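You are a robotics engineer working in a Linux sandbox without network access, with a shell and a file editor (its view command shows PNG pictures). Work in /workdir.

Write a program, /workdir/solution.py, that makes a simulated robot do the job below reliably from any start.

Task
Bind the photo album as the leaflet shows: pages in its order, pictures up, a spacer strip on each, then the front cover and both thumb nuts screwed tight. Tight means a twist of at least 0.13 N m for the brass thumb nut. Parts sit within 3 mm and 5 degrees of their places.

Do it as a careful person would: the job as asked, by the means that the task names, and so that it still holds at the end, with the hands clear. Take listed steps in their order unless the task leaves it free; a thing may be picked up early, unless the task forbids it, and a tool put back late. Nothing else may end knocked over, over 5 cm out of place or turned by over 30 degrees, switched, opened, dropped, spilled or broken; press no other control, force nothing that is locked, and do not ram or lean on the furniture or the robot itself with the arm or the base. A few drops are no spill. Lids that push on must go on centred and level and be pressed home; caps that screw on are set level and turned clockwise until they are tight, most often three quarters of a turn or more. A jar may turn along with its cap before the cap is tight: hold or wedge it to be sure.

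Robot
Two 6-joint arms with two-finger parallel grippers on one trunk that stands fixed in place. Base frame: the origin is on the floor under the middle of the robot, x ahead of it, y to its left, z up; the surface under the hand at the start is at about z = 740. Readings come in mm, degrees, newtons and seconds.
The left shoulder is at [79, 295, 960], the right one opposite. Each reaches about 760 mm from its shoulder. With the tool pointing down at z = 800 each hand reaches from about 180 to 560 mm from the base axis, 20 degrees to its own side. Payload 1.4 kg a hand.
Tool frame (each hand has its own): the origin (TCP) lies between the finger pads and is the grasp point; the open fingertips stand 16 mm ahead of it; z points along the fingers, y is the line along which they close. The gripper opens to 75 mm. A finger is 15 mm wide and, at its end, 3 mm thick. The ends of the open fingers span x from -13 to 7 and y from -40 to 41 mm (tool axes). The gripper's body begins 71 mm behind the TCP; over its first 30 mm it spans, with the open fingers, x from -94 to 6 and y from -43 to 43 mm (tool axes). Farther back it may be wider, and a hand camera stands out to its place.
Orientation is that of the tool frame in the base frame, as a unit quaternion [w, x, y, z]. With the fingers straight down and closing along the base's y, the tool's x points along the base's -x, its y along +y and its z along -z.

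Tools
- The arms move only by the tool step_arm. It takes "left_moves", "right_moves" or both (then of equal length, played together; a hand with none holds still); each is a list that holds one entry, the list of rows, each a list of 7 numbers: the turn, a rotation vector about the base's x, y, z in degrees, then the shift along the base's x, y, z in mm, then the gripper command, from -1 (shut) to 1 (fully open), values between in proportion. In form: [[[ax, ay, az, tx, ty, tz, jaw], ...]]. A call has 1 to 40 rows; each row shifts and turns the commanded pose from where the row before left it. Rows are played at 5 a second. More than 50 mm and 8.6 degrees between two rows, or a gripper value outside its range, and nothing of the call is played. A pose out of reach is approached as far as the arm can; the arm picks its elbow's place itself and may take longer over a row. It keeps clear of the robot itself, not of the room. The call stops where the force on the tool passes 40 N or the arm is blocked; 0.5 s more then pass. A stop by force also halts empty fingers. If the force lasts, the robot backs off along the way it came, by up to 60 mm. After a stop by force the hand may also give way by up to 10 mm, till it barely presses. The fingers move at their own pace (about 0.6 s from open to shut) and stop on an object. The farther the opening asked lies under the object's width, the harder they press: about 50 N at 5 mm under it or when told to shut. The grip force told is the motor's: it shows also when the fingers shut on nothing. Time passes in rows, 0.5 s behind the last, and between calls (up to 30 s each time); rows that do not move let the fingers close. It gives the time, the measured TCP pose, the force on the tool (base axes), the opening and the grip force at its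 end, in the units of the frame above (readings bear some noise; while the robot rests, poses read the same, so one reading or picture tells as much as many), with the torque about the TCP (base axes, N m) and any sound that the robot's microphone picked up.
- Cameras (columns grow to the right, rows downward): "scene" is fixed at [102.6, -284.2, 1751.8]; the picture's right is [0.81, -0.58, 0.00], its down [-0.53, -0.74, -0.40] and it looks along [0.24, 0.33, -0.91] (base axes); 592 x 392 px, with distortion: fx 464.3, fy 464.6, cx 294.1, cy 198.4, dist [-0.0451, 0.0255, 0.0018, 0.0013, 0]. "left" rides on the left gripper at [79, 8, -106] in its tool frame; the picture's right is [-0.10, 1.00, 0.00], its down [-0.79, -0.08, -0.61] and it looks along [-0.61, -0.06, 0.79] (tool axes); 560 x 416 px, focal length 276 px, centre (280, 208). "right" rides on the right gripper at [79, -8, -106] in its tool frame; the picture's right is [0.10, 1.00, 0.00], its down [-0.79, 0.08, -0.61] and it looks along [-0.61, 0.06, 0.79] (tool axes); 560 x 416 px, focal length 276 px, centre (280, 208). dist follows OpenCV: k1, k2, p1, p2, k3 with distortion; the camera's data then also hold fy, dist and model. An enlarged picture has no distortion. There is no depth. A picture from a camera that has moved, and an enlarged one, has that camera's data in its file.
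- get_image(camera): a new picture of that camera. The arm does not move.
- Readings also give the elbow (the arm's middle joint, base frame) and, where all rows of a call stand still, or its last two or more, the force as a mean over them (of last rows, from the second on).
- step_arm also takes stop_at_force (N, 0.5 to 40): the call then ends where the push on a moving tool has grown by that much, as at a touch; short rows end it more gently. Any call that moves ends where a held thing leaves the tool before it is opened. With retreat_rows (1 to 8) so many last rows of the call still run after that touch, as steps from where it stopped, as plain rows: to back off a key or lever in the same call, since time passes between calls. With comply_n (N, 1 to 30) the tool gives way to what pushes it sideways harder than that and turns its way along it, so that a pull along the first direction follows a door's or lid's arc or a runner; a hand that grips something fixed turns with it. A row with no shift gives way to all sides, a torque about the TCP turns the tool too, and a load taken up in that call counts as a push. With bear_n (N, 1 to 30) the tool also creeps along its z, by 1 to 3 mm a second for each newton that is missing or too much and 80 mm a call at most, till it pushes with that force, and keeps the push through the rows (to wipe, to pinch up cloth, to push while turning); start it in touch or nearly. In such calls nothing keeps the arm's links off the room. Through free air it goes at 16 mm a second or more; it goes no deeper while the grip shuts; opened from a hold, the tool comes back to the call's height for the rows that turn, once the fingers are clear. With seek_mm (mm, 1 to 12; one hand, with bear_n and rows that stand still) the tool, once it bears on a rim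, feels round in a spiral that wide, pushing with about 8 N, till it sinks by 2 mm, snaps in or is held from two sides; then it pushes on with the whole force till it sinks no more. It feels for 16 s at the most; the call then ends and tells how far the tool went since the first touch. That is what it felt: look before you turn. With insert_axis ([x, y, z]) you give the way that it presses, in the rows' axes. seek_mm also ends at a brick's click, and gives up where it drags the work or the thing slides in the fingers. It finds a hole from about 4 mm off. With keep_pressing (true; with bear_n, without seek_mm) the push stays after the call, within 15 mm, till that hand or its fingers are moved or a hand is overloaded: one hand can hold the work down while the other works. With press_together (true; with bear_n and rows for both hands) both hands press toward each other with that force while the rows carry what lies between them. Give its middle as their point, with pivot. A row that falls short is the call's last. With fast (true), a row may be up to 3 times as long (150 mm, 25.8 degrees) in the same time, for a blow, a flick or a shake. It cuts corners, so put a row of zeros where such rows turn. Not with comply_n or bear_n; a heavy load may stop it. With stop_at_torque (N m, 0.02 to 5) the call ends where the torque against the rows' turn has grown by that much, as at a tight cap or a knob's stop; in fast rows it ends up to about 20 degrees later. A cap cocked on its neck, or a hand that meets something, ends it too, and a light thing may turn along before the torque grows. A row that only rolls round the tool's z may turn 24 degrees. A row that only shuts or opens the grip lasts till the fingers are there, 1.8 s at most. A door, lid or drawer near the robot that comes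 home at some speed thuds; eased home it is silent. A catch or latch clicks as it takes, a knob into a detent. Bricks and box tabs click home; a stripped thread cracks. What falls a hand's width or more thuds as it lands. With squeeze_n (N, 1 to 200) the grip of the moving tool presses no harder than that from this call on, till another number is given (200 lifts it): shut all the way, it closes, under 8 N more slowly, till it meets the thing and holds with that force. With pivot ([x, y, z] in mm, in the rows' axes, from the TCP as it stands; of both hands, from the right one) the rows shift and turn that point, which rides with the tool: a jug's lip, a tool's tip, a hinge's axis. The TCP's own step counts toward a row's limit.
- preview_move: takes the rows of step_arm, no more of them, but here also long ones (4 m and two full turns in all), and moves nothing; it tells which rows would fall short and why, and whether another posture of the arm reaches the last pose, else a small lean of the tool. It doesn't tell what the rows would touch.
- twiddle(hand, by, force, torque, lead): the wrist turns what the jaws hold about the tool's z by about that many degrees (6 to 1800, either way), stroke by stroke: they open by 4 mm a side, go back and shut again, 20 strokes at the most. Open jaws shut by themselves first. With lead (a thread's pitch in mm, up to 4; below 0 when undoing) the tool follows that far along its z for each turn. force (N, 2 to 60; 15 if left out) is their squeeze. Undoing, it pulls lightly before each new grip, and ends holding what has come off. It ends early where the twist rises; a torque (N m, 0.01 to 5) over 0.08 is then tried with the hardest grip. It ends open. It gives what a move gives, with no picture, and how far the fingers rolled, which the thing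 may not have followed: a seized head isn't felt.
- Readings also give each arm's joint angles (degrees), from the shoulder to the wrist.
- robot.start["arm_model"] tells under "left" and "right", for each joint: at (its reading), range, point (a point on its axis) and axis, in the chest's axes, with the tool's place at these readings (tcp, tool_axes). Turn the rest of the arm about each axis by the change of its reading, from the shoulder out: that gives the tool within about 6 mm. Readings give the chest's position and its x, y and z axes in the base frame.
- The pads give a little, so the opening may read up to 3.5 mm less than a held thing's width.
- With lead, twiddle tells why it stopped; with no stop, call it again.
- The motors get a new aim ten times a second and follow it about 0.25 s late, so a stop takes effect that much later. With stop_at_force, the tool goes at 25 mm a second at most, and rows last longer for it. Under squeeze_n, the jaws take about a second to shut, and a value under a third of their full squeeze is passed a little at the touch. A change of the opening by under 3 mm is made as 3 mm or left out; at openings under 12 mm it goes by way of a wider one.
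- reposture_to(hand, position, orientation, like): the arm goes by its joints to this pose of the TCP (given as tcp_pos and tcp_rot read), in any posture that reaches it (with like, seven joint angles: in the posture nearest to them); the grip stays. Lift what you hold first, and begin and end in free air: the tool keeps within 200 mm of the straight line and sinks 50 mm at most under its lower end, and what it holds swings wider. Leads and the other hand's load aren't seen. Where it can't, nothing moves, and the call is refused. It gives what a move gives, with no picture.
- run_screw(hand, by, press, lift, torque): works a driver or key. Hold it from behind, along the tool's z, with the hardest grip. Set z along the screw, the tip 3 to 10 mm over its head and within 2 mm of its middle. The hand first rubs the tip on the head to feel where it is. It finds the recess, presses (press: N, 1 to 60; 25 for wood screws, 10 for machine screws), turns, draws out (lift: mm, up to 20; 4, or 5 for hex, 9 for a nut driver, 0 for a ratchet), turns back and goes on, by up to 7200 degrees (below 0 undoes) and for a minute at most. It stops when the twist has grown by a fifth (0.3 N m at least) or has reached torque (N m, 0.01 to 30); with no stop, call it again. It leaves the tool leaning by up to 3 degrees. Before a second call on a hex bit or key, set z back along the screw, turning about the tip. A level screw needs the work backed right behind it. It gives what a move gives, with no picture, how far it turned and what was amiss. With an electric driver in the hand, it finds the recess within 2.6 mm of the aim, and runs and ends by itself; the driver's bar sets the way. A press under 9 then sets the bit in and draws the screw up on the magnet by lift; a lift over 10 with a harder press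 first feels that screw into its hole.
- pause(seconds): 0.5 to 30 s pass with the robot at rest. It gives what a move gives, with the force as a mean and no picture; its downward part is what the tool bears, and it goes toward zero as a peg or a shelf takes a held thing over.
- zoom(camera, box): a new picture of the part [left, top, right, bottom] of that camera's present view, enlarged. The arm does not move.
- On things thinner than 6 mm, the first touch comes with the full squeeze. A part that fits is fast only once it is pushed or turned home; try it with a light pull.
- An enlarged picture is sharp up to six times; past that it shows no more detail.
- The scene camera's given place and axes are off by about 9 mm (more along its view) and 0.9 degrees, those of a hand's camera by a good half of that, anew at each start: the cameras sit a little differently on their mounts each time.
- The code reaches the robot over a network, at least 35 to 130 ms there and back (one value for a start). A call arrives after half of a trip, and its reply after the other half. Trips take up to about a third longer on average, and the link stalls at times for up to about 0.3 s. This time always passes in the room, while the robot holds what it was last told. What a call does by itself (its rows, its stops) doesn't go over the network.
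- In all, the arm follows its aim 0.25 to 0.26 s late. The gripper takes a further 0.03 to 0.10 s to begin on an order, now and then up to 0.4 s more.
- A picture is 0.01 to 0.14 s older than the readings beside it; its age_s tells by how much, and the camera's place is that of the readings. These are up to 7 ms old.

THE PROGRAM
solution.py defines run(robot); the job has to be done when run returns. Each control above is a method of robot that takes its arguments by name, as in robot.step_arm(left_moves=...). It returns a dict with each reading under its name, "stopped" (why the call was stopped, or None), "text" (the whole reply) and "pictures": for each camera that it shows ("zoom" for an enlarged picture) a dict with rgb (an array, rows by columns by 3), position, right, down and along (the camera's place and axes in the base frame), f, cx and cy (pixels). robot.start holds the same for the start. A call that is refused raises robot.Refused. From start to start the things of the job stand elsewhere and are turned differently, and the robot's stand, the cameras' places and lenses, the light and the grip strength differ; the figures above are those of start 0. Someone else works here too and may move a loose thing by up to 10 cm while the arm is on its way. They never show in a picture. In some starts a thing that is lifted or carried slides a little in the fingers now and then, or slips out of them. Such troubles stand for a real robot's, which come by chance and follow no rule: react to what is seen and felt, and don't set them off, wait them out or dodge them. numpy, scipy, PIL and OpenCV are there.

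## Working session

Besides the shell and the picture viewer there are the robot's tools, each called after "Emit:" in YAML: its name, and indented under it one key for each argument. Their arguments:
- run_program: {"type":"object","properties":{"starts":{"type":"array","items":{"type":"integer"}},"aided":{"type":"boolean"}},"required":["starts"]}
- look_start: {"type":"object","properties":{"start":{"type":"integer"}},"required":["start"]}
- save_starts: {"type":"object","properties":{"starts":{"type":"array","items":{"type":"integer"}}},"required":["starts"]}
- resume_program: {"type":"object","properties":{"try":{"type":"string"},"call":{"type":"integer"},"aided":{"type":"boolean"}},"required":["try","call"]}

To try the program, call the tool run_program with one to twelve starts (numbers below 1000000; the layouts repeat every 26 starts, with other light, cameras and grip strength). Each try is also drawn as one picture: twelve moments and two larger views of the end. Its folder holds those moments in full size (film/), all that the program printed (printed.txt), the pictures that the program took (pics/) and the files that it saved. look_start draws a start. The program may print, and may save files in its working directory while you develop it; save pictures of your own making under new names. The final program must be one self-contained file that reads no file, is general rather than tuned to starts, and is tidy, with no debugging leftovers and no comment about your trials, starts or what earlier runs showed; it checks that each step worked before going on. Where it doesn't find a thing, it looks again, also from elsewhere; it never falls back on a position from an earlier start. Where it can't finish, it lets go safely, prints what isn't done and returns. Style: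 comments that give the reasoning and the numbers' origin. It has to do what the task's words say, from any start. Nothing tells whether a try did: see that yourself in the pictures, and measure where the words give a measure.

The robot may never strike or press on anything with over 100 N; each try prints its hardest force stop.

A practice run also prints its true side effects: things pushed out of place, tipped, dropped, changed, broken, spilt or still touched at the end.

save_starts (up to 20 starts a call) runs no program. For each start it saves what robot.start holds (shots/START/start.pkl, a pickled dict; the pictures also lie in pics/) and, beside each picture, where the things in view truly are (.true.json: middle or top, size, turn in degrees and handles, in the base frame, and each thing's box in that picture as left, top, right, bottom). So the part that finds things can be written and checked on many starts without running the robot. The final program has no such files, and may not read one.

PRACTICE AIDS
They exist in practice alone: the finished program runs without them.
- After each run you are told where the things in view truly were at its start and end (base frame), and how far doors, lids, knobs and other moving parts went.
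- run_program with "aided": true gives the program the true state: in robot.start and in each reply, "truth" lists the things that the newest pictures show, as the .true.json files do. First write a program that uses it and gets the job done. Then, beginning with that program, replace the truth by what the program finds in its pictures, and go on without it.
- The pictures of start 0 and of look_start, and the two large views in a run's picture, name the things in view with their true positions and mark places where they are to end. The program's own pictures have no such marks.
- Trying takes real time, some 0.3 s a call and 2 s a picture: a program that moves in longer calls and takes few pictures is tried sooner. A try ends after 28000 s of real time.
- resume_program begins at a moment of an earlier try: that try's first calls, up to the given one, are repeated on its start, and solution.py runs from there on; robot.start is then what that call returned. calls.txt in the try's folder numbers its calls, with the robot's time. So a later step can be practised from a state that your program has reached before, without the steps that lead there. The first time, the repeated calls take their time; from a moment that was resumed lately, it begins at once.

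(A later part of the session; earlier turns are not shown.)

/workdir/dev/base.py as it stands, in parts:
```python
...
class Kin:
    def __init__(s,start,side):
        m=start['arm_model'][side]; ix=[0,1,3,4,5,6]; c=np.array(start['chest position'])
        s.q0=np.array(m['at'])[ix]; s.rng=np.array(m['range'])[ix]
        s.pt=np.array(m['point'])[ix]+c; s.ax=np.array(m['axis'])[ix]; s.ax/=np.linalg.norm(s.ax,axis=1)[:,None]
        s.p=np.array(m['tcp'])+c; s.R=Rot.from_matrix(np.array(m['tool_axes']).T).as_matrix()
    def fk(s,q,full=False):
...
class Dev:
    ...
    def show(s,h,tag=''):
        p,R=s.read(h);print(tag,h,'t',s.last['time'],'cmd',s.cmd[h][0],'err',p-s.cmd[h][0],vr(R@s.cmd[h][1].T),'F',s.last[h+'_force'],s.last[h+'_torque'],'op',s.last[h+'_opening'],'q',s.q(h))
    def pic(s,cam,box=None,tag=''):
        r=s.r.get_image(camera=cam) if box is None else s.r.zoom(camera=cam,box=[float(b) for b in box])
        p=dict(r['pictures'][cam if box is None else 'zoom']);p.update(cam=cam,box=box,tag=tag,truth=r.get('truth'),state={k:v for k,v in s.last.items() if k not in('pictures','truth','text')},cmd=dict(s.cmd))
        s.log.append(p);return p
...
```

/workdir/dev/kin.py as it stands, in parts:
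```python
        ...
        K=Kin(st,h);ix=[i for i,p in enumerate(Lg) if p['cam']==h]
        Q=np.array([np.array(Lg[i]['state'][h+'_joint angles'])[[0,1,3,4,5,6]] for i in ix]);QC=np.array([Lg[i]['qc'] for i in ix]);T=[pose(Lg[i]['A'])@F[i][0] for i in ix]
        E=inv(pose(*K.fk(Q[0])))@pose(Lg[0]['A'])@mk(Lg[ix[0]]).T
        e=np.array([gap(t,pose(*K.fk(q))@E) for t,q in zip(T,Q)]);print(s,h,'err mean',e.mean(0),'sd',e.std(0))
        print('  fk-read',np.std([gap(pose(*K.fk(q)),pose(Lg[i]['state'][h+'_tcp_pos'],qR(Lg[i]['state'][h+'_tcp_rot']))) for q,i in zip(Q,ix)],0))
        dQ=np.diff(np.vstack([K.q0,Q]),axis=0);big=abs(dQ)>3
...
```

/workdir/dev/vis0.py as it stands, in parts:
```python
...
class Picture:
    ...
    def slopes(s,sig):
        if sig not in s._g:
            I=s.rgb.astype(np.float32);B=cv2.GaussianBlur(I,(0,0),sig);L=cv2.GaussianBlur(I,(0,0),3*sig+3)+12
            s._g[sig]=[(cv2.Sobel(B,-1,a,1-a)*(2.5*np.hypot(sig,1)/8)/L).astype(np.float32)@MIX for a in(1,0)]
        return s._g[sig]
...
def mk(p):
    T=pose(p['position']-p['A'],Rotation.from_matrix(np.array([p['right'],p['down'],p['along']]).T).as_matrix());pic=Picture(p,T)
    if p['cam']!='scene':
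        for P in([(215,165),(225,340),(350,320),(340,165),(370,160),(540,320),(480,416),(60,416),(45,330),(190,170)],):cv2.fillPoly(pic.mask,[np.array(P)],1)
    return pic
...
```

View /workdir/v/a.png

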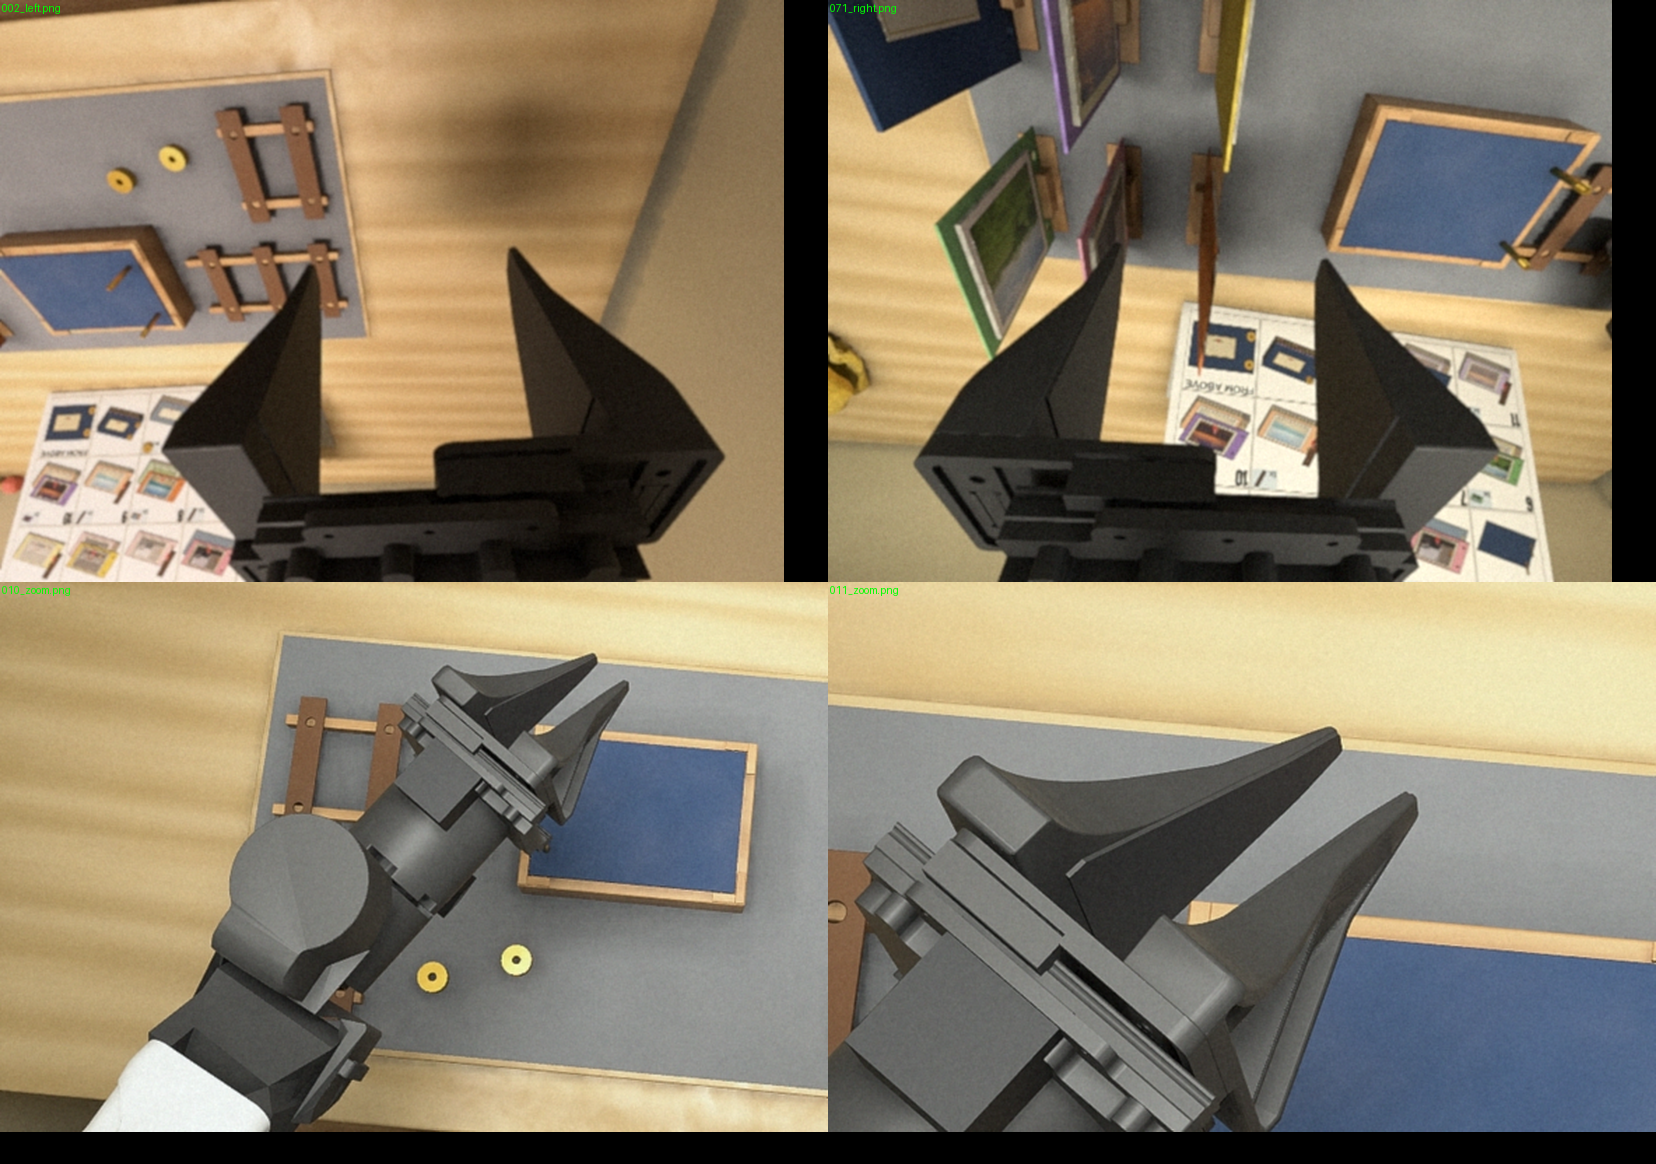

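```bash
cd /workdir/src && cat > a_geom.py <<'E'
import itertools

import cv2
import numpy as np
from scipy.optimize import least_squares, linear_sum_assignment
from scipy.spatial.transform import Rotation


# ---------------------------------------------------------------- rigid motions
# Poses are 4 x 4 matrices in mm; angles are in degrees throughout.

def pose(p=(0, 0, 0), R=None):
    T = np.eye(4)
    T[:3, 3] = p
    if R is not None:
        T[:3, :3] = R[:3, :3]
    return T


def shift(x=0.0, y=0.0, z=0.0):
    return pose((x, y, z))


def turn(x=0.0, y=0.0, z=0.0):
    """The turn by this rotation vector."""
    return pose(R=cv2.Rodrigues(np.radians(np.array([x, y, z], float)))[0])


def from_axes(p, axes):
    """A pose from three told axes, which are rounded and so not quite square."""
    return pose(p, Rotation.from_matrix(np.array(axes, float).T).as_matrix())


def motion(d):
    """The pose with shift d[:3] and rotation vector d[3:]."""
    return pose(d[:3], turn(*d[3:]))


def about(point, R):
    """The turn R about a point."""
    return pose(point - R[:3, :3] @ point, R)


def inv(T):
    return pose(-T[:3, :3].T @ T[:3, 3], T[:3, :3].T)


def apply(T, X):
    return np.asarray(X, float) @ T[:3, :3].T + T[:3, 3]


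def gap(A, B):
    """Shift and turn that lead from pose B to pose A (also for stacks of poses)."""
    R = A[..., :3, :3] @ np.swapaxes(B[..., :3, :3], -1, -2)
    return np.concatenate([A[..., :3, 3] - B[..., :3, 3],
                           Rotation.from_matrix(R).as_rotvec(degrees=True)], -1)


def norm(v):
    return np.linalg.norm(v, axis=-1)


def unit(v):
    v = np.asarray(v, float)
    return v / np.maximum(norm(v), 1e-9)[..., None]


def tilt_of(T):
    return np.degrees(np.arccos(np.clip(T[2, 2], -1, 1)))


def heading_of(T):
    return np.degrees(np.arctan2(T[1, 0], T[0, 0]))


def corners(x, y, z):
    return np.array(list(itertools.product(x, y, z)), float)


DOWN = turn(y=180)      # the tool with its fingers straight down
E
cat > b_kit.py <<'E'


# ---------------------------------------------------------------- the kit
# Sizes of the kit in mm, measured in enlarged pictures. Everything is reckoned in the
# board's frame: origin on the floor under the middle of the jig, y from the racks toward
# the posts, z up. Where the board and the loose parts are is found anew in the pictures.

TABLE_Z, MAT_Z, RAIL_Z, JIG_Z = 740.0, 747.0, 759.0, 782.0
POST_X, POST_RADIUS, POST_HEIGHT, HOLE_RADIUS = 33.0, 3.0, 37.3, 3.75
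NUT_RADIUS, NUT_HEIGHT = 10.75, 11.0
SLOTS = list(itertools.product((45, -105), (-195, -265, -335)))     # x, y of the racks
RAILS = ((20, 105, 275), (-115, 190, 275))                          # x, from y, to y

COLOURS = dict(wood=(215, 175, 120), mat=(135, 135, 135), blue=(75, 98, 145),
               brown=(115, 78, 53), white=(220, 216, 200), brass=(200, 160, 50),
               navy=(40, 55, 90), pink=(200, 125, 140), yellow=(190, 165, 42),
               green=(90, 150, 68), orange=(195, 103, 37), purple=(115, 78, 152))
PAGE_COLOURS = ("green", "orange", "pink", "purple", "yellow")

# Logarithms of R, G, B -> brightness and two hue values, which shade leaves nearly alone.
MIX = np.array([[0.3, 2, 1], [0.5, -2, 1], [0.2, 0, -2]], np.float32)


def tone(rgb):
    return np.log(np.asarray(rgb, np.float32) + 12) @ MIX


class Body:
    """A rigid thing of boxes and upright cylinders; holes go through its first box."""

    def __init__(self, name, T, colour="wood", thickness=0.0):
        self.name, self.T, self.colour, self.thickness = name, T, colour, thickness
        self.boxes, self.rods, self.holes, self.rings = [], [], [], []

    def box(self, x, y, z, colour=None):
        span = np.sort(np.array([x, y, z], float), axis=1).T
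        self.boxes.append((span, tone(COLOURS[colour or self.colour])))
        return self

    def punch(self):
        self.holes = [np.array([-POST_X, 0]), np.array([POST_X, 0])]
        self.rings = [(x, z, HOLE_RADIUS) for x in (-POST_X, POST_X) for z in (0, self.thickness)]
        return self

    def spans(self):
        """Boxes round all its pieces."""
        return [span for span, _ in self.boxes] + [
            np.array([[x - r, -r, 0], [x + r, r, top]]) for x, top, r in self.rods]


def make_board():
    board = Body("board", np.eye(4)).box((-190, 130), (-385, 295), (TABLE_Z, 746))
    board.box((-185, 125), (-380, 290), (746, MAT_Z), "mat")
    board.box((-61, 61), (-83, 83), (MAT_Z, JIG_Z))
    for i, j in itertools.product((-1, 1), repeat=2):       # the jig's corner brackets
        board.box((53.5 * i, 60.4 * i), (59.4 * j, 75.5 * j), (JIG_Z, 785))
        board.box((37.4 * i, 60.4 * i), (75.5 * j, 82.4 * j), (JIG_Z, 785))
    for (x, y0, y1), i in itertools.product(RAILS, (-1, 1)):
        board.box((x + 31 * i, x + 39 * i), (y0, y1), (MAT_Z, RAIL_Z))
    for x, y in SLOTS:
        board.box((x - 45, x + 45), (y - 14, y + 14), (MAT_Z, 751))
        for j in (-1, 1):
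            board.box((x - 20, x + 20), (y + 1.5 * j, y + 9.5 * j), (751, 769))
    return board


# Sheets and strips have their origin on the underside, midway between the holes.

def make_sheet(colour, T):
    if colour == "navy":
        return Body("front cover", T, colour, 3).box((-53, 53), (-139, 11), (0, 3)).punch()
    page = Body(colour + " page", T, colour, 2).box((-53, 53), (-139, 11), (0, 2))
    return page.box((-45, 45), (-127, -18), (2, 4.5), "white").punch()


def make_spacer(T):
    return Body("spacer strip", T, "brown", 3).box((-53, 53), (-10, 10), (0, 3)).punch()


def make_nut(T):
    nut = Body("thumb nut", T, "brass", NUT_HEIGHT)
    nut.rods = [(0, NUT_HEIGHT, NUT_RADIUS)]
    nut.rings = [(0, 0, NUT_RADIUS), (0, NUT_HEIGHT, NUT_RADIUS), (0, NUT_HEIGHT, 3.2)]
    return nut


def make_album():
    """The back cover in the jig; its origin is on its top, midway between the posts."""
    album = Body("back cover", shift(0, 64, JIG_Z + 3), "blue").box((-53, 53), (-139, 11), (-3, 0))
    album.rods = [(x, POST_HEIGHT - 1, POST_RADIUS) for x in (-POST_X, POST_X)]
    album.rings = [(x, POST_HEIGHT, 2.1) for x in (-POST_X, POST_X)]    # the chamfered tips
    return album


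def hand_shape(opening):
    """Convex pieces of the hand in the tool's frame: the two fingers, the rail, the wrist."""
    pieces = [corners((-94, 6), (-43, 43), (-65, -82)), corners((-73, -15), (-29, 29), (-82, -195)),
              corners((-84, 2), (-opening / 2 - 5, opening / 2 + 5), (-58, -65))]
    sections = ((16, -6, 3), (-2, -21, 7), (-30, -41, 13), (-50, -70, 29), (-66, -86, 30))
    for side, (near, far) in itertools.product((-1, 1), zip(sections, sections[1:])):
        pieces.append(np.vstack([corners((back, 5), side * (opening / 2 + np.array([0, thick])), [z])
                                 for z, back, thick in (near, far)]))
    return pieces
E
cat > c_vision.py <<'E'


# ---------------------------------------------------------------- fitting things to pictures
# The outlines of the modelled things are drawn into a picture, the nearest true edges are
# looked up across them, and cameras or things are moved till both agree.

class View:
    """The place of a camera, shared by all pictures taken from there."""

    def __init__(self, T):
        self.T = T


class Picture:
    def __init__(self, data, view):
        self.rgb, self.view, self.f = data["rgb"], view, data["f"]
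        self.centre = np.array([data["cx"], data["cy"]]) - 0.5
        self.size = np.array(self.rgb.shape[1::-1])
        self.hidden = np.zeros(self.rgb.shape[:2], np.uint8)
        self.slopes = {}

    def project(self, X):
        x = apply(inv(self.view.T), X)
        return self.f * x[..., :2] / np.maximum(x[..., 2:], 1e-3) + self.centre

    def rays(self, u):
        x = (np.asarray(u, float) - self.centre) / self.f
        return unit(np.concatenate([x, np.ones_like(x[..., :1])], -1) @ self.view.T[:3, :3].T)

    def on_level(self, u, z):
        """Where the rays through these pixels meet the height z."""
        d, eye = self.rays(u), self.view.T[:3, 3]
        return eye + d * (z - eye[2]) / d[..., 2:]

    def hide(self, pieces, margin):
        """Blank out convex pieces of the robot, grown by the margin in mm."""
        for X in pieces:
            depth = apply(inv(self.view.T), X)[:, 2]
            if depth.min() > 5:
                hull = cv2.convexHull(np.clip(self.project(X), -2e4, 2e4).astype(np.int32))
                cv2.fillConvexPoly(self.hidden, hull, 1)
                width = min(400, int(2 * margin * self.f / depth.mean()) + 3)
                cv2.polylines(self.hidden, [hull], True, 1, width)

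    def shows(self, u):
        inside = ((u > 3) & (u < self.size - 4)).all(-1)
        at = np.where(inside[..., None], u, 0).astype(int)
        return inside & (self.hidden[at[..., 1], at[..., 0]] == 0)

    def edge_strength(self, u, normal, change, blur):
        """How much the pixels u (points x tries) look like edges with this change of tone."""
        if blur not in self.slopes:
            rgb = self.rgb.astype(np.float32)
            soft = cv2.GaussianBlur(rgb, (0, 0), blur)
            # Scaled so that a step reads as its relative height, whatever the blur.
            scale = 0.31 * np.hypot(blur, 1) / (cv2.GaussianBlur(rgb, (0, 0), 3 * blur + 3) + 12)
            self.slopes[blur] = [(cv2.Sobel(soft, -1, a, 1 - a) * scale).astype(np.float32) @ MIX
                                 for a in (1, 0)]
        gx, gy = (cv2.remap(g, u.astype(np.float32), None, cv2.INTER_LINEAR) for g in self.slopes[blur])
        g = gx * normal[:, None, :1] + gy * normal[:, None, 1:]
        # Which side is brighter depends on the light; which way the hue changes does not.
        bright, hue = abs(g[..., 0]), (g[..., 1:] * unit(change[:, None, 1:])).sum(-1)
        return np.where(changes_hue(change)[:, None], np.maximum(0, 0.6 * hue + 0.8 * bright), bright)


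def changes_hue(change):
    return norm(change[:, 1:]) > 0.3


def cast(bodies, eye, rays):
    """Distance and tone of what each ray meets first."""
    nearest = np.full(len(rays), 1e5)
    tones = np.tile(tone(COLOURS["wood"]), (len(rays), 1))
    for body in bodies:
        o, d = apply(inv(body.T), eye), rays @ body.T[:3, :3] + 1e-12
        for k, (span, colour) in enumerate(body.boxes):
            a, b = ((span - o)[:, :, None] / d.T)
            enter, leave = np.minimum(a, b).max(0), np.maximum(a, b).min(0)
            hit = (enter < leave) & (enter > 0) & (enter < nearest)
            for hole in body.holes if k == 0 and hit.any() else ():
                hit &= np.maximum(*(norm(o[:2] + t[:, None] * d[:, :2] - hole)
                                    for t in (enter, leave))) > HOLE_RADIUS
            nearest[hit], tones[hit] = enter[hit], colour
        for x, top, r in body.rods:
            across, flat = o[:2] - (x, 0), (d[:, :2] ** 2).sum(1)
            middle = -(d[:, :2] @ across) / flat
            half = np.sqrt(np.maximum(middle ** 2 - (across @ across - r * r) / flat, 0))
            a, b = -o[2] / d[:, 2], (top - o[2]) / d[:, 2]
            enter = np.maximum(middle - half, np.minimum(a, b))
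            hit = (enter < np.minimum(middle + half, np.maximum(a, b))) & (enter > 0) & (enter < nearest)
            nearest[hit], tones[hit] = enter[hit], tone(COLOURS["brass"])
    return nearest, tones


def outline(body, eye, f):
    """Points and tangents, about 7 pixels apart, on the edges that face the eye."""
    o, points, tangents = apply(inv(body.T), eye), [], []

    def line(p, q, pixels=7):
        n = int(norm(q - p) * f / norm(o - np.clip(o, p, q)) / pixels) + 1
        points.append(p + (q - p) * ((np.arange(n) + 0.5) / n)[:, None])
        tangents.append(np.broadcast_to((q - p) / norm(q - p), (n, 3)))

    for span, _ in body.boxes:
        facing = np.array([o < span[0], o > span[1]])
        for k, i, j in itertools.product(range(3), (0, 1), (0, 1)):
            a, b = (k + 1) % 3, (k + 2) % 3
            if (facing[i, a] or facing[j, b]) and span[1, k] - span[0, k] > 5:
                ends = span.copy()
                ends[:, a], ends[:, b] = span[i, a], span[j, b]
                line(*ends)
    for x, top, r in body.rods:
        v = unit(o[:2] - (x, 0))
        for side in (-r, r):
            foot = np.array([x - side * v[1], side * v[0], 0])
            line(foot, foot + (0, 0, top), 4)
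    for x, z, r in body.rings:
        a = np.linspace(0, 2 * np.pi, int(1.5 * r * f / norm(o - (x, 0, z))) + 6, endpoint=False)
        points.append(np.c_[x + r * np.cos(a), r * np.sin(a), np.full_like(a, z)])
        tangents.append(np.c_[-np.sin(a), np.cos(a), 0 * a])
    return apply(body.T, np.vstack(points)), np.vstack(tangents) @ body.T[:3, :3].T


class Edges:
    """The points of some bodies' outlines that a picture should show."""

    def __init__(self, picture, bodies, scene):
        eye = picture.view.T[:3, 3]
        lines = [outline(body, eye, picture.f) for body in bodies]
        owner = np.repeat(np.arange(len(bodies)), [len(X) for X, _ in lines])
        X, tangent = (np.vstack(part) for part in zip(*lines))
        shown = picture.shows(picture.project(X))
        X, tangent, owner = X[shown], tangent[shown], owner[shown]
        u = picture.project(X)
        normal = unit(picture.project(X + 0.1 * tangent) - u)[:, ::-1] * (-1, 1)
        depth, tones = cast(bodies + [body for body in scene if body not in bodies], eye,
                            picture.rays(np.vstack([u, u + 0.7 * normal, u - 0.7 * normal])))
        _, ahead, behind = np.split(tones, 3)
        seen = depth[:len(u)] > norm(X - eye) - 0.4
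        self.picture, self.X, self.u, self.owner = picture, X[seen], u[seen], owner[seen]
        self.normal, self.change = normal[seen].astype(np.float32), (ahead - behind)[seen]
        self.telling = changes_hue(self.change)

    def flow(self, freedom, bodies):
        """Pixels that each point moves by for one spread of each of the freedom's six ways."""
        moved = np.array([body in freedom.things for body in bodies], float)[self.owner]
        sign = moved - (self.picture.view in freedom.things)
        step = 1e-3 * sign[:, None, None] * freedom.speeds(self.X)
        return (self.picture.project(self.X[:, None] + step) - self.u[:, None]) / 1e-3

    def candidates(self, reach):
        """Offsets along the normals at which the picture has edges, and their weights."""
        s = np.arange(-reach - 1.0, reach + 2)
        g = self.picture.edge_strength(self.u[:, None] + s[:, None] * self.normal[:, None],
                                       self.normal, self.change, 1.2)
        a, b, c = g[:, :-2], g[:, 1:-1], g[:, 2:]
        weight = np.where((b >= a) & (b > c) & (b > 0.1), np.minimum(b / 0.6, 1), 0)
        return (s[1:-1] + 0.5 * (a - c) / np.minimum(a - 2 * b + c, -1e-6),
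                weight * np.where(self.telling, 1, 0.4)[:, None])


class Freedom:
    """Things that may be off together: by about `spread` along and about a frame's axes."""

    def __init__(self, things, spread, frame=None):
        self.things = things if isinstance(things, list) else [things]
        self.spread = np.array(spread, float)
        self.frame = self.things[0].T if frame is None else frame
        self.used = np.zeros(6)

    def speeds(self, X):
        axes = self.frame[:3, :3].T
        swing = np.radians(np.cross(axes, (X - self.frame[:3, 3])[:, None]))
        return np.concatenate([np.broadcast_to(axes, swing.shape), swing], 1) * self.spread[:, None]

    def move(self, x):
        step = self.frame @ motion(self.spread * x) @ inv(self.frame)
        self.used, self.frame = self.used + x, step @ self.frame
        for thing in self.things:
            thing.T = step @ thing.T


def search(edges, freedom, bodies):
    """Try thousands of places within the freedom, from a blurred picture to the sharp one."""
    rng = np.random.default_rng(0)
    some = rng.permutation(np.flatnonzero(edges.telling))[:250]
    flow = edges.flow(freedom, bodies)[some]
    power, ways = np.linalg.eigh(np.einsum("nia,nja->ij", flow, flow) / len(some))
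    pixels = np.sqrt(np.maximum(power, 1e-9))
    tries = np.vstack([np.zeros(6), rng.normal(size=(3000, 6))])
    for blur in (5, 3, 3, 2, 1.2):
        if blur <= max(norm(pixels), 2):
            u = edges.u[some, None] + tries @ flow
            strength = edges.picture.edge_strength(u, edges.normal[some], edges.change[some], blur)
            score = np.minimum(strength, 0.6).mean(0) - 0.002 * (tries ** 2).sum(1)
            best = tries[np.argsort(-score)[:25]]
            scatter = (rng.normal(size=(1250, 6)) * np.minimum(0.6, 0.7 * blur / pixels)) @ ways.T
            tries = np.vstack([best, np.repeat(best, 50, 0) + scatter])
    freedom.move(tries[0])


def fit(pictures, bodies, freedoms, scene, coarse=True):
    """Move what is free till the bodies' outlines lie on the pictures' edges.

    With `coarse`, the first freedom is searched in the first picture beforehand. Returns
    for each body the share of its visible outline that found an edge (0 if it is unseen).
    """
    if coarse:
        edges = Edges(pictures[0], [b for b in bodies if b in freedoms[0].things] or bodies, scene)
        if edges.telling.sum() > 10:
            search(edges, freedoms[0], [b for b in bodies if b in freedoms[0].things] or bodies)
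    for widths in ((4, 3, 2, 1.5), (1.5, 1, 0.8, 0.8)):
        sets = [e for e in (Edges(picture, bodies, scene) for picture in pictures) if len(e.u)]
        if not sets:
            return np.zeros(len(bodies))
        A = np.vstack([np.hstack([np.einsum("nia,na->ni", e.flow(freedom, bodies), e.normal)
                                  for freedom in freedoms]) for e in sets])
        offsets, weights = (np.vstack(part) for part in
                            zip(*(e.candidates(int(2 * widths[0] + 1)) for e in sets)))
        used = np.concatenate([freedom.used for freedom in freedoms])
        x, rows = np.zeros(len(used)), np.arange(len(A))
        for width in np.repeat(widths, 3):
            pull = weights / (1 + ((offsets - (A @ x)[:, None]) / width) ** 2) ** 2
            choice = pull.argmax(1)
            # Neighbouring points err alike, so each counts as if it were good to 1.5 pixels.
            weight, offset = pull[rows, choice] / 1.5 ** 2, offsets[rows, choice]
            x = np.linalg.solve((A.T * weight) @ A + np.eye(len(x)), (A.T * weight) @ offset - used)
        for freedom, part in zip(freedoms, x.reshape(-1, 6)):
            freedom.move(part)
    owner, telling = (np.concatenate([getattr(e, key) for e in sets]) for key in ("owner", "telling"))
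    found = telling & (weight > 0) & (abs(offset - A @ x) < 1.3)
    return np.bincount(owner, found, len(bodies)) / (np.bincount(owner, telling, len(bodies)) + 4)
E
cat > d_arm.py <<'E'


# ---------------------------------------------------------------- the arms
# The readings are off by up to two centimetres, mostly through a constant error in each
# joint. Every picture of the board tells where a hand truly is, and the arm's model is
# fitted to all of those. Postures in this program are true joint angles.

JOINTS = [0, 1, 3, 4, 5, 6]         # the third of the seven told joints is fixed
FRICTION = np.array([0.18, 0.6, 0.45, 0.3, 0.33, 0.35])     # degrees a moving joint trails by
LINK_WEIGHTS = np.array([14.4, 9.6, 4.6, 3.9, 6.9])         # N, upper arm to hand, estimated
FLEX = np.array([0, 0.1, 0.1, 0.7, 0.7, 0.7])               # degrees of sag for each N m

# What the model may be off by: its base, the joints' zeros, their flex, the hand on the wrist.
MODEL_SPREAD = np.array([[15, 15, 15, 0.3, 0.3, 1.5], [1.5, 1.5, 1.5, 3, 3, 3],
                         [0, 0.1, 0.1, 0.4, 0.4, 0.5], [2.5, 2.5, 2.5, 0.4, 0.4, 0.4]])


class Arm:
    def __init__(self, start, side):
        model = start["arm_model"][side]
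        chest = from_axes(start["chest position"], start["chest axes"])
        self.side = side
        self.zero, self.limits = np.array(model["at"])[JOINTS], np.array(model["range"])[JOINTS].T
        self.points = apply(chest, np.array(model["point"])[JOINTS])
        self.axes = unit(np.array(model["axis"])[JOINTS] @ chest[:3, :3].T)
        self.tool_at_zero = chest @ from_axes(model["tcp"], model["tool_axes"])
        self.twists = np.zeros((6, 4, 4))
        self.twists[:, :3, :3] = np.cross(np.eye(3), self.axes[:, None])
        self.twists[:, :3, 3] = np.cross(self.points, self.axes)
        self.lens = start["pictures"][side]
        self.errors, self.fixes = np.zeros((4, 6)), []
        self.stand = np.eye(4)          # the robot's base in the board's frame
        self.update()
        self.read(start)
        self.mount = inv(self.reading) @ told_place(self.lens)
        self.command, self.jaw = self.reading, 1.0
        self.heading = np.zeros(6)      # the way each joint went last
        self.droop = np.zeros(6)        # reading less command, friction apart
        self.load, self.load_in_hand = None, None

    def read(self, reply):
        w, x, y, z = reply[self.side + "_tcp_rot"]
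        self.reading = pose(reply[self.side + "_tcp_pos"], Rotation.from_quat([x, y, z, w]).as_matrix())
        self.angles = np.array(reply[self.side + "_joint angles"])[JOINTS]
        self.opening = reply[self.side + "_opening"]
        self.force = np.array(reply[self.side + "_force"])
        self.torque = np.array(reply[self.side + "_torque"])

    def update(self):
        self.base = self.stand @ pose(self.points[0]) @ motion(self.errors[0]) @ pose(-self.points[0])
        self.hand = self.tool_at_zero @ motion(self.errors[3])

    def links(self, q):
        """How each link has moved from the told posture, in the robot's frame."""
        a = np.radians(q - self.zero)[..., None, None]
        M = np.eye(4) + np.sin(a) * self.twists + (1 - np.cos(a)) * (self.twists @ self.twists)
        for j in range(1, 6):
            M[..., j, :, :] = M[..., j - 1, :, :] @ M[..., j, :, :]
        return M

    def joints(self, M):
        R = M[..., :3, :3]
        return (R @ self.points[..., None])[..., 0] + M[..., :3, 3], (R @ self.axes[..., None])[..., 0]

    def slack(self, q):
        """True less read joint angles."""
        M = self.links(q)
        points, axes = self.joints(M)
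        palm = (M[..., 5:, :, :] @ self.tool_at_zero @ [-40, 0, -90, 1])[..., :3]
        middles = np.concatenate([(points[..., 1:5, :] + points[..., 2:, :]) / 2, palm], -2)
        levers = np.cross(middles[..., None, :, :] - points[..., None, :], [0, 0, -1e-3])
        carried = np.triu(np.ones((6, 5)), -1) * LINK_WEIGHTS
        torque = np.einsum("...jla,...ja,jl->...j", levers, axes, carried)
        return self.errors[1] + (FLEX + self.errors[2]) * torque

    @property
    def posture(self):
        return self.angles + self.slack(self.angles)

    def tool(self, q=None):
        """The true pose of the tool in the board's frame."""
        return self.base @ self.links(self.posture if q is None else q)[..., 5, :, :] @ self.hand

    def order(self, q, heading):
        """The pose to command so that joints which go this way come to the posture q."""
        angles = q - self.slack(q - self.errors[1]) + FRICTION * heading - self.droop
        return self.links(angles)[..., 5, :, :] @ self.tool_at_zero

    def solve(self, T, seed=None):
        """Postures for tool poses, and the degrees left to the joints' ends (< 0: no reach)."""
        goal = inv(self.base) @ T
        if seed is None:                # elbow up, turned toward the goal
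            d = goal[..., :3, 3] - self.points[0]
            seed = np.zeros(T.shape[:-2] + (6,)) + (0, 35, 75, 45, 90, 0)
            seed[..., 0] = np.degrees(np.arctan2(d[..., 1], d[..., 0])) * self.axes[0, 2]
        q = np.zeros(T.shape[:-2] + (6,)) + seed
        # The elbow is straight at 14 degrees and the wrist locks up at its ends: stay off both.
        low, high = self.limits + self.errors[1] + [[0, 0, 20, 0, 4, 0], [0, 0, 0, 0, -4, 0]]
        for _ in range(30):
            M = self.links(q)
            points, axes = self.joints(M)
            tool = M[..., 5, :, :] @ self.hand
            miss = gap(goal, tool) * (1, 1, 1, 3, 3, 3)
            if norm(miss).max() < 0.01:
                break
            J = np.concatenate([np.radians(np.cross(axes, tool[..., None, :3, 3] - points)), 3 * axes], -1)
            step = np.linalg.solve(J @ np.swapaxes(J, -1, -2) + 0.003 * np.eye(6), J @ miss[..., None])[..., 0]
            q = np.clip(q + step / np.maximum(1, abs(step).max(-1, keepdims=True) / 20), low, high)
        return q, np.where(norm(miss) < 0.3, np.minimum(q - low, high - q).min(-1), -1.0)

    def learn(self, camera):
        """Fit the model anew, with one more true place of the hand's camera."""
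        self.fixes = [fix for fix in self.fixes if abs(fix[0] - self.angles).max() > 2][-60:]
        self.fixes.append((self.angles, camera))
        angles, places = (np.array(part) for part in zip(*self.fixes))

        def misfit(x):
            self.errors = x.reshape(4, 6) * MODEL_SPREAD
            self.update()
            miss = gap(places, self.tool(angles + self.slack(angles)) @ self.mount)
            miss /= (1, 1, 1, 0.2, 0.2, 0.2)        # the gears' play, in mm and degrees
            return np.r_[(miss / (1 + (miss / 3) ** 2) ** 0.25).ravel(), x]

        misfit(least_squares(misfit, (self.errors / np.maximum(MODEL_SPREAD, 1e-9)).ravel(),
                             method="lm", ftol=1e-4).x)

    def balls(self, q, opening=None):
        """Middles and radii of balls that fill the arm and its load at the postures q."""
        M = self.base @ self.links(q)
        points, axes = self.joints(M)
        tool = M[..., 5, :, :] @ self.hand
        hand = hand_balls(self.opening if opening is None else opening)
        if self.load is not None:
            load = body_balls(self.load)
            hand = np.vstack([hand, np.c_[apply(self.load_in_hand, load[:, :3]), load[:, 3]]])
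        wrist = (tool @ [-44, 0, -167, 1])[..., :3]
        shoulder, elbow, cuff = (points[..., j, :] for j in (1, 2, 3))
        limb = [(wrist, 38), (wrist + 22 * axes[..., 4, :], 36), ((wrist + cuff) / 2, 42), (cuff, 48)]
        for t in (0.2, 0.4, 0.6, 0.8, 1):
            limb += [(cuff + t * (elbow - cuff), 55), (shoulder + t * (elbow - shoulder), 50)]
        middles = np.stack([middle for middle, _ in limb], -2)
        fingers = hand[:, :3] @ np.swapaxes(tool[..., :3, :3], -1, -2) + tool[..., None, :3, 3]
        return np.concatenate([middles, fingers], -2), np.r_[[r for _, r in limb], hand[:, 3]]


def told_place(data):
    return from_axes(data["position"], [data["right"], data["down"], data["along"]])


def hand_balls(opening):
    """Rows of x, y, z and radius: wrist, camera with its stalk, rail and fingers."""
    rows = [(-44, 0, z, 31) for z in (-100, -120, -140)]
    rows += [(85, 0, -113, 24), (55, 0, -113, 16), (30, 0, -113, 16), (2, 0, -105, 22), (-80, 0, -95, 22)]
    rows += [(x, y, -73, 16) for x in (-83, -57, -31, -5) for y in (-33, -11, 11, 33)]
    for side in (-1, 1):
        rows += [(x, side * (opening / 2 + y), z, r) for x, y, z, r in (
            (2, 1.5, 13, 3.5), (-4, 1.5, 13, 3.5), (0, 2, 5, 5), (-10, 2, 4, 5), (-1, 3, -7, 7),
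            (-17, 3, -8, 7), (-4, 4, -23, 10), (-26, 4, -23, 10), (-7, 9, -40, 13), (-27, 9, -40, 13),
            (-47, 9, -42, 13), (-9, 18, -56, 15), (-32, 18, -56, 15), (-54, 18, -56, 15), (-74, 18, -58, 15))]
    return np.array(rows, float)


def body_balls(body):
    """Balls of the body's thickness, at most 20 mm apart, over its first piece."""
    low, high = body.spans()[0]
    r = (high[2] - low[2]) / 2
    X = corners(*(np.linspace(low[k] + r, high[k] - r, int((high[k] - low[k]) / 20) + 2) for k in (0, 1)),
                [low[2] + r])
    return np.c_[X, np.full(len(X), r)]
E
cd ../dev && cat > lib.py <<'E'
# development view of the program: all parts in one namespace
import glob as _g
for _f in sorted(_g.glob('/workdir/src/[a-z]_*.py')): exec(compile(open(_f).read(),_f,'exec'))
import pickle,time
np.set_printoptions(precision=2,suppress=True,linewidth=170)
def overlay(pic,bodies,scene,S=1.5,mask=True):
    im=pic.rgb.copy()
    im=cv2.resize(im,None,fx=S,fy=S,interpolation=cv2.INTER_CUBIC)
    if mask:
        cs,_=cv2.findContours(cv2.resize(pic.hidden,im.shape[1::-1]),cv2.RETR_LIST,cv2.CHAIN_APPROX_NONE);cv2.drawContours(im,cs,-1,(0,200,255),1)
    if bodies:
        e=Edges(pic,bodies,scene)
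        if len(e.u):
            o,w=e.candidates(3);ok=((abs(o)<1.3)&(w>0)).any(1)
            for u,k,t in zip(e.u,ok,e.telling):cv2.circle(im,tuple(np.round(((u+.5)*S-.5)*8).astype(int)),7,(0,255,0) if k else(255,0,0) if t else (255,160,160),-1,cv2.LINE_AA,3)
    return im
def sheet(ims,cols,f='/workdir/v/a.png',size=None):
    if size:ims=[cv2.resize(i,size,interpolation=cv2.INTER_AREA) for i in ims]
    h=max(i.shape[0] for i in ims);w=max(i.shape[1] for i in ims);M=np.zeros((h*-(-len(ims)//cols),w*cols,3),np.uint8)
    for k,i in enumerate(ims):M[k//cols*h:k//cols*h+i.shape[0],k%cols*w:k%cols*w+i.shape[1]]=i
    cv2.imwrite(f,M[...,::-1])
E
cat > t.py <<'E'
from lib import *
st=pickle.load(open('../shots/4/start.pkl','rb'))
L=pickle.load(open('../runs/005_start4/log.pkl','rb'));A=L[0]['A']
scene=[make_board(),make_album()]+[make_sheet(c,shift(x,y,762)@turn(x=-90-2.6*(c!='navy'))@shift(z=-1)) for (x,y),c in zip(SLOTS,('orange','pink','green','yellow','purple','navy'))]+[make_spacer(shift(x,y,759)) for x,y in((20,135),(20,195),(20,255),(-115,205),(-115,260))]
ims=[];arms={}
for h in('left','right'):
    a=arms[h]=Arm(st,h);a.stand=pose(-A);a.update()
    for i,p in enumerate([p for p in L if p['cam']==h][:14]):
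        a.read(p['state']);T0=a.tool()@a.mount;pic=Picture(p,View(T0));pic.hide([apply(a.tool(),X) for X in hand_shape(75)],3)
        t=time.time();s=fit([pic],scene,[Freedom(pic.view,[8,8,8,3,3,3] if i<2 else [3,3,3,.7,.7,.7])],scene);t1=time.time();a.learn(pic.view.T)
        print(h,gap(pic.view.T,T0),s[:2],round(t1-t,2),round(time.time()-t1,2))
    print(a.errors);pic.hidden[:]=0;pic.hide([apply(pic.view.T@inv(a.mount),X) for X in hand_shape(75)],0);ims.append(overlay(pic,scene,scene,1))
L=pickle.load(open('../runs/009_start4/log.pkl','rb'));a=arms['left']
v=View(pose(-A)@told_place(L[3]));fit([Picture(L[3],v)],scene,[Freedom(v,[6,6,9,.7,.7,.7])],scene)
for k,p in enumerate(L[3:]):
    a.read(p['state']);pic=Picture(p,v)
    if k%2:pic.hide([apply(a.tool(),X) for X in hand_shape(19)],0)
    im=overlay(pic,[],scene,1)
    if k%2==0:
        for c,r in zip(*a.balls(a.posture)):cv2.circle(im,tuple(pic.project(c).astype(int)),int(r*pic.f/apply(inv(v.T),c)[2]),(255,0,0))
    ims.append(im)
sheet(ims,3)
t=time.time();Q=a.posture+np.random.randn(600,6)*10;q,m=a.solve(a.tool(Q));print(time.time()-t,(m>0).mean())
E
python3 t.py
```

```text
left [-1.37 -7.19 11.1  -1.39 -2.39  1.23] [0.92 0.92] 0.34 0.05
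left [-5.66 11.45 -0.89  0.45 -0.18  0.07] [0.92 0.94] 0.28 0.03
left [ 0.23 -0.02  0.47  0.01 -0.05 -0.27] [0.97 0.82] 0.36 0.02
left [ 3.27 -2.4  -0.25 -0.07 -0.39  0.03] [0.92 0.94] 0.3 0.02
left [-0.43 -2.17  0.1   0.13  0.11 -0.21] [0.92 0.94] 0.28 0.02
left [ 0.83 -1.2   0.5   0.04 -0.18 -0.1 ] [0.94 0.95] 0.29 0.02
left [ 0.26 -1.52 -0.14  0.08  0.01 -0.17] [0.94 0.96] 0.28 0.02
left [ 0.42 -2.68 -1.05  0.41  0.42  0.03] [0.9  0.94] 0.29 0.02
left [-0.14 -1.   -0.34 -0.04 -0.21 -0.11] [0.89 0.96] 0.3 0.02
left [-0.83  0.72  0.48 -0.04 -0.2   0.09] [0.93 0.94] 0.29 0.02
left [ 0.29  1.47  1.98  0.3  -0.22  0.12] [0.97 0.97] 0.31 0.03
left [ 0.61  0.2   1.01  0.32 -0.03  0.08] [0.97 0.97] 0.31 0.02
left [-0.14 -0.89  1.48  0.26 -0.12 -0.21] [0.96 0.94] 0.32 0.03
left [ 0.74  1.07  1.23  0.25 -0.04  0.28] [0.96 0.91] 0.31 0.03
[[-3.21  2.98  3.33  0.07 -0.45  0.07]
 [-0.07 -0.41 -0.13 -1.3  -0.97  1.41]
 [ 0.   -0.03 -0.01 -0.06  0.03  0.01]
 [ 7.09 -5.77 -2.51 -0.03  0.12  0.09]]
right [-1.23  0.46  5.14  0.57 -5.02  2.01] [0.91 0.93] 0.31 0.05
right [-0.77  1.87 -0.73 -0.1   0.57  0.4 ] [0.92 0.94] 0.31 0.02
right [ 1.11 -0.97  0.61 -0.17  0.    0.05] [0.94 0.97] 0.27 0.02
right [-1.55  0.74 -0.47  0.09 -0.11  0.27] [0.95 0.95] 0.32 0.02
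right [-0.04 -0.29 -0.57 -0.02 -0.09 -0.05] [0.93 0.94] 0.32 0.02
right [-0.72  0.12 -0.16  0.06  0.05 -0.05] [0.93 0.94] 0.32 0.02
right [-1.13  1.12 -0.59 -0.    0.04  0.34] [0.94 0.93] 0.33 0.02
right [-1.1   3.34 -0.57  0.22  0.43  0.15] [0.95 0.83] 0.3 0.02
right [-1.07 -0.05 -0.23  0.05 -0.16 -0.09] [0.97 0.91] 0.37 0.02
right [ 0.39 -1.88  0.47  0.02  0.05 -0.25] [0.94 0.94] 0.25 0.02
right [ 0.27  0.43  0.06  0.   -0.11  0.27] [0.96 0.89] 0.32 0.03
right [ 0.51 -0.68 -0.06 -0.05  0.01 -0.12] [0.96 0.92] 0.32 0.03
right [ 0.02  0.96 -0.02  0.   -0.09  0.3 ] [0.96 0.92] 0.32 0.02
right [ 0.22  0.22  0.09 -0.   -0.09  0.19] [0.95 0.93] 0.33 0.02
[[-10.73   5.    -3.02  -0.11  -0.14  -0.18]
 [ -0.18  -0.75  -1.12  -1.62   0.46  -2.79]
 [  0.    -0.03  -0.03  -0.15   0.21  -0.  ]
 [  3.79   1.58  -1.72   0.28   0.28  -0.08]]
0.01725602149963379 1.0
```

View /workdir/v/a.png

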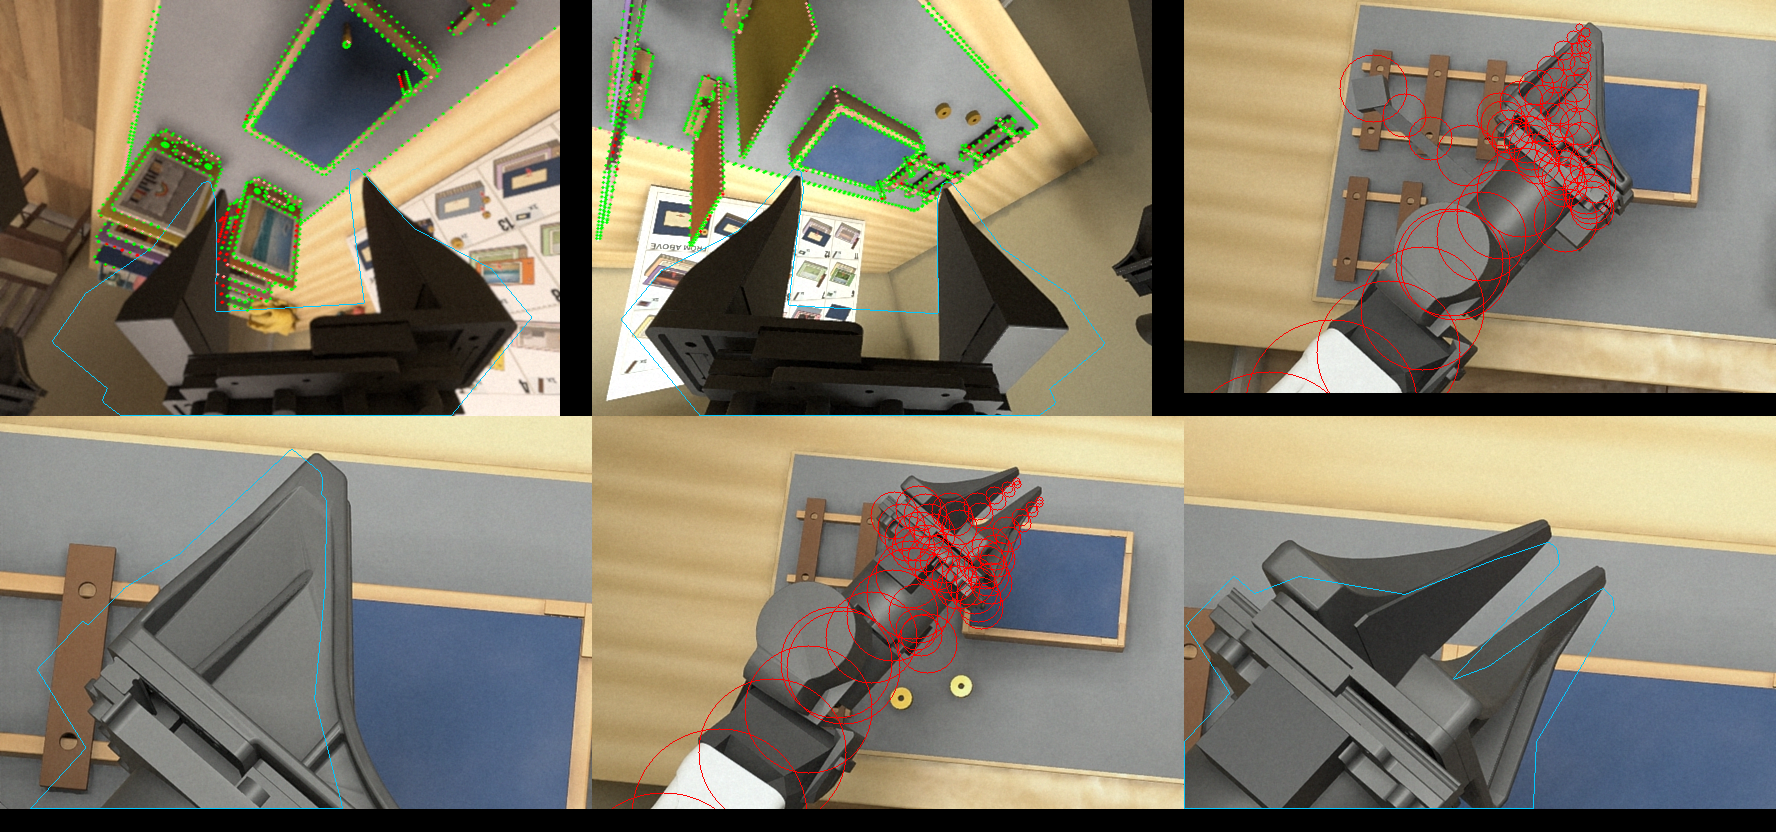

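```bash
cd /workdir/src && python3 - <<'E'
s=open('d_arm.py').read()
s=s.replace("their flex, the hand on the wrist.","their flex, the camera's mount.")
s=s.replace("[2.5, 2.5, 2.5, 0.4, 0.4, 0.4]])","[4, 4, 4, 0.5, 0.5, 0.5]])\nFINGERTIPS = np.array([[5, -39, 15], [5, 39, 15]])          # as the hand's camera sees them, open")
s=s.replace("""        self.errors, self.fixes = np.zeros((4, 6)), []
        self.stand = np.eye(4)          # the robot's base in the board's frame
        self.update()
        self.read(start)
        self.mount = inv(self.reading) @ told_place(self.lens)
""","""        self.errors, self.fixes, self.tip_pixels = np.zeros((4, 6)), [], None
        self.stand = np.eye(4)          # the robot's base in the board's frame
        self.read(start)
        self.told_mount = inv(self.reading) @ told_place(self.lens)
        self.update()
""")
s=s.replace("self.hand = self.tool_at_zero @ motion(self.errors[3])","self.mount = self.told_mount @ motion(self.errors[3])")
s=s.replace("@ self.hand","@ self.tool_at_zero")
s=s.replace("""            return np.r_[(miss / (1 + (miss / 3) ** 2) ** 0.25).ravel(), x]
""","""            misses = [x, miss / (1 + (miss / 3) ** 2) ** 0.25]
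            if self.tip_pixels is not None:
                tips = Picture(self.lens, View(self.mount)).project(FINGERTIPS)
                misses.append((tips - self.tip_pixels) / 0.5)
            return np.concatenate([m.ravel() for m in misses])
""")
open('d_arm.py','w').write(s)
E
cat > e_find.py <<'E'


# ---------------------------------------------------------------- finding things without a guess

def find_fingertips(pictures, mount):
    """Pixels of the open fingertips: over several views only the fingers stay dark."""
    light = np.mean([picture.rgb.max(-1) for picture in pictures], 0).astype(np.float32)
    tips = []
    for u, v in Picture.project(pictures[0], apply(pictures[0].view.T @ inv(mount), FINGERTIPS)).astype(int):
        patch = cv2.resize(light[v - 30:v + 40, u - 45:u + 45], None, fx=4, fy=4, interpolation=cv2.INTER_CUBIC)
        dark = patch < 0.55 * np.percentile(patch, 2) + 0.45 * np.median(patch)
        _, labels, stats, _ = cv2.connectedComponentsWithStats(dark.astype(np.uint8))
        rows, columns = np.nonzero(labels == 1 + stats[1:, cv2.CC_STAT_AREA].argmax())
        end = rows < rows.min() + 14
        tips.append((np.array([columns[end].mean(), rows[end].mean()]) - 1.5) / 4 + (u - 45, v - 30))
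    return np.array(tips)
E
cd ../dev && cat > t.py <<'E'
from lib import *
out=[];ims=[]
for s in(0,4,7):
  st=pickle.load(open(f'../shots/{s}/start.pkl','rb'))
  L=pickle.load(open(f'../runs/005_start{s}/log.pkl','rb'));A=L[0]['A'];F=pickle.load(open(f'../runs/005_start{s}/fit.pkl','rb'))
  for h in('left','right'):
    a=Arm(st,h);a.stand=pose(-A);a.update();P=[]
    for p,f in zip(L,F):
        if p['cam']==h:a.read(p['state']);a.fixes.append((a.angles,f[0]));P.append(Picture(p,View(f[0])))
    a.learn(P[-1].view.T)
    t=find_fingertips(P,a.mount);pic=Picture(a.lens,View(a.mount));d=pic.rays(t);o=a.mount[:3,3]
    k=78/(d[1,1]/d[1,2]-d[0,1]/d[0,2]);print(s,h,a.errors[3],(o+d*k/d[:,2:]).ravel(),'sub',np.std([find_fingertips(P[i:i+5],a.mount).ravel() for i in range(0,30,5)],0))
    out.append((pic,t))
r=least_squares(lambda x:np.concatenate([(p.project(np.array([[x[0],-x[1],x[2]],x]))-t).ravel() for p,t in out]+[[(x[2]-15)*2]]),[5,39,15]);print(r.x,r.fun[:-1].reshape(-1,4))
E
python3 t.py
```

```text
0 left [0.48 1.54 3.43 0.09 0.02 0.06] [  5.58 -38.86  14.1    5.79  39.14  14.1 ] sub [0.05 0.09 0.09 0.13]
0 right [-0.59 -1.19 -4.6  -0.33  0.28  0.22] [  5.86 -38.67  13.22   6.23  39.33  13.22] sub [0.18 0.1  0.19 0.42]
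4 left [-6.36 -2.14 -7.29  0.17 -0.24  0.03] [  5.83 -38.84  14.05   5.79  39.16  14.05] sub [0.09 0.26 0.09 0.43]
4 right [ 1.75 -2.28 -2.14  0.31 -0.24 -0.35] [  5.74 -38.73  15.67   5.93  39.27  15.67] sub [0.07 0.09 0.14 0.15]
7 left [-2.72 -0.91 -1.55 -0.4  -0.24  0.02] [  6.23 -38.18  14.78   6.27  39.82  14.78] sub [0.03 0.07 0.09 0.04]
7 right [-2.16 -0.13  3.28  0.26 -0.14  0.04] [  6.05 -38.41  14.61   5.63  39.59  14.61] sub [5.21 5.02 0.08 0.1 ]
[ 5.6  39.16 14.92] [[-0.24 -0.85 -0.37 -0.48]
 [-0.25 -1.37 -1.31 -0.82]
 [-0.21 -0.5  -0.45 -0.55]
 [-1.15  0.93 -0.08  1.3 ]
 [-1.46  1.02 -1.49  1.11]
 [-1.35  0.34 -1.   -0.34]]
```

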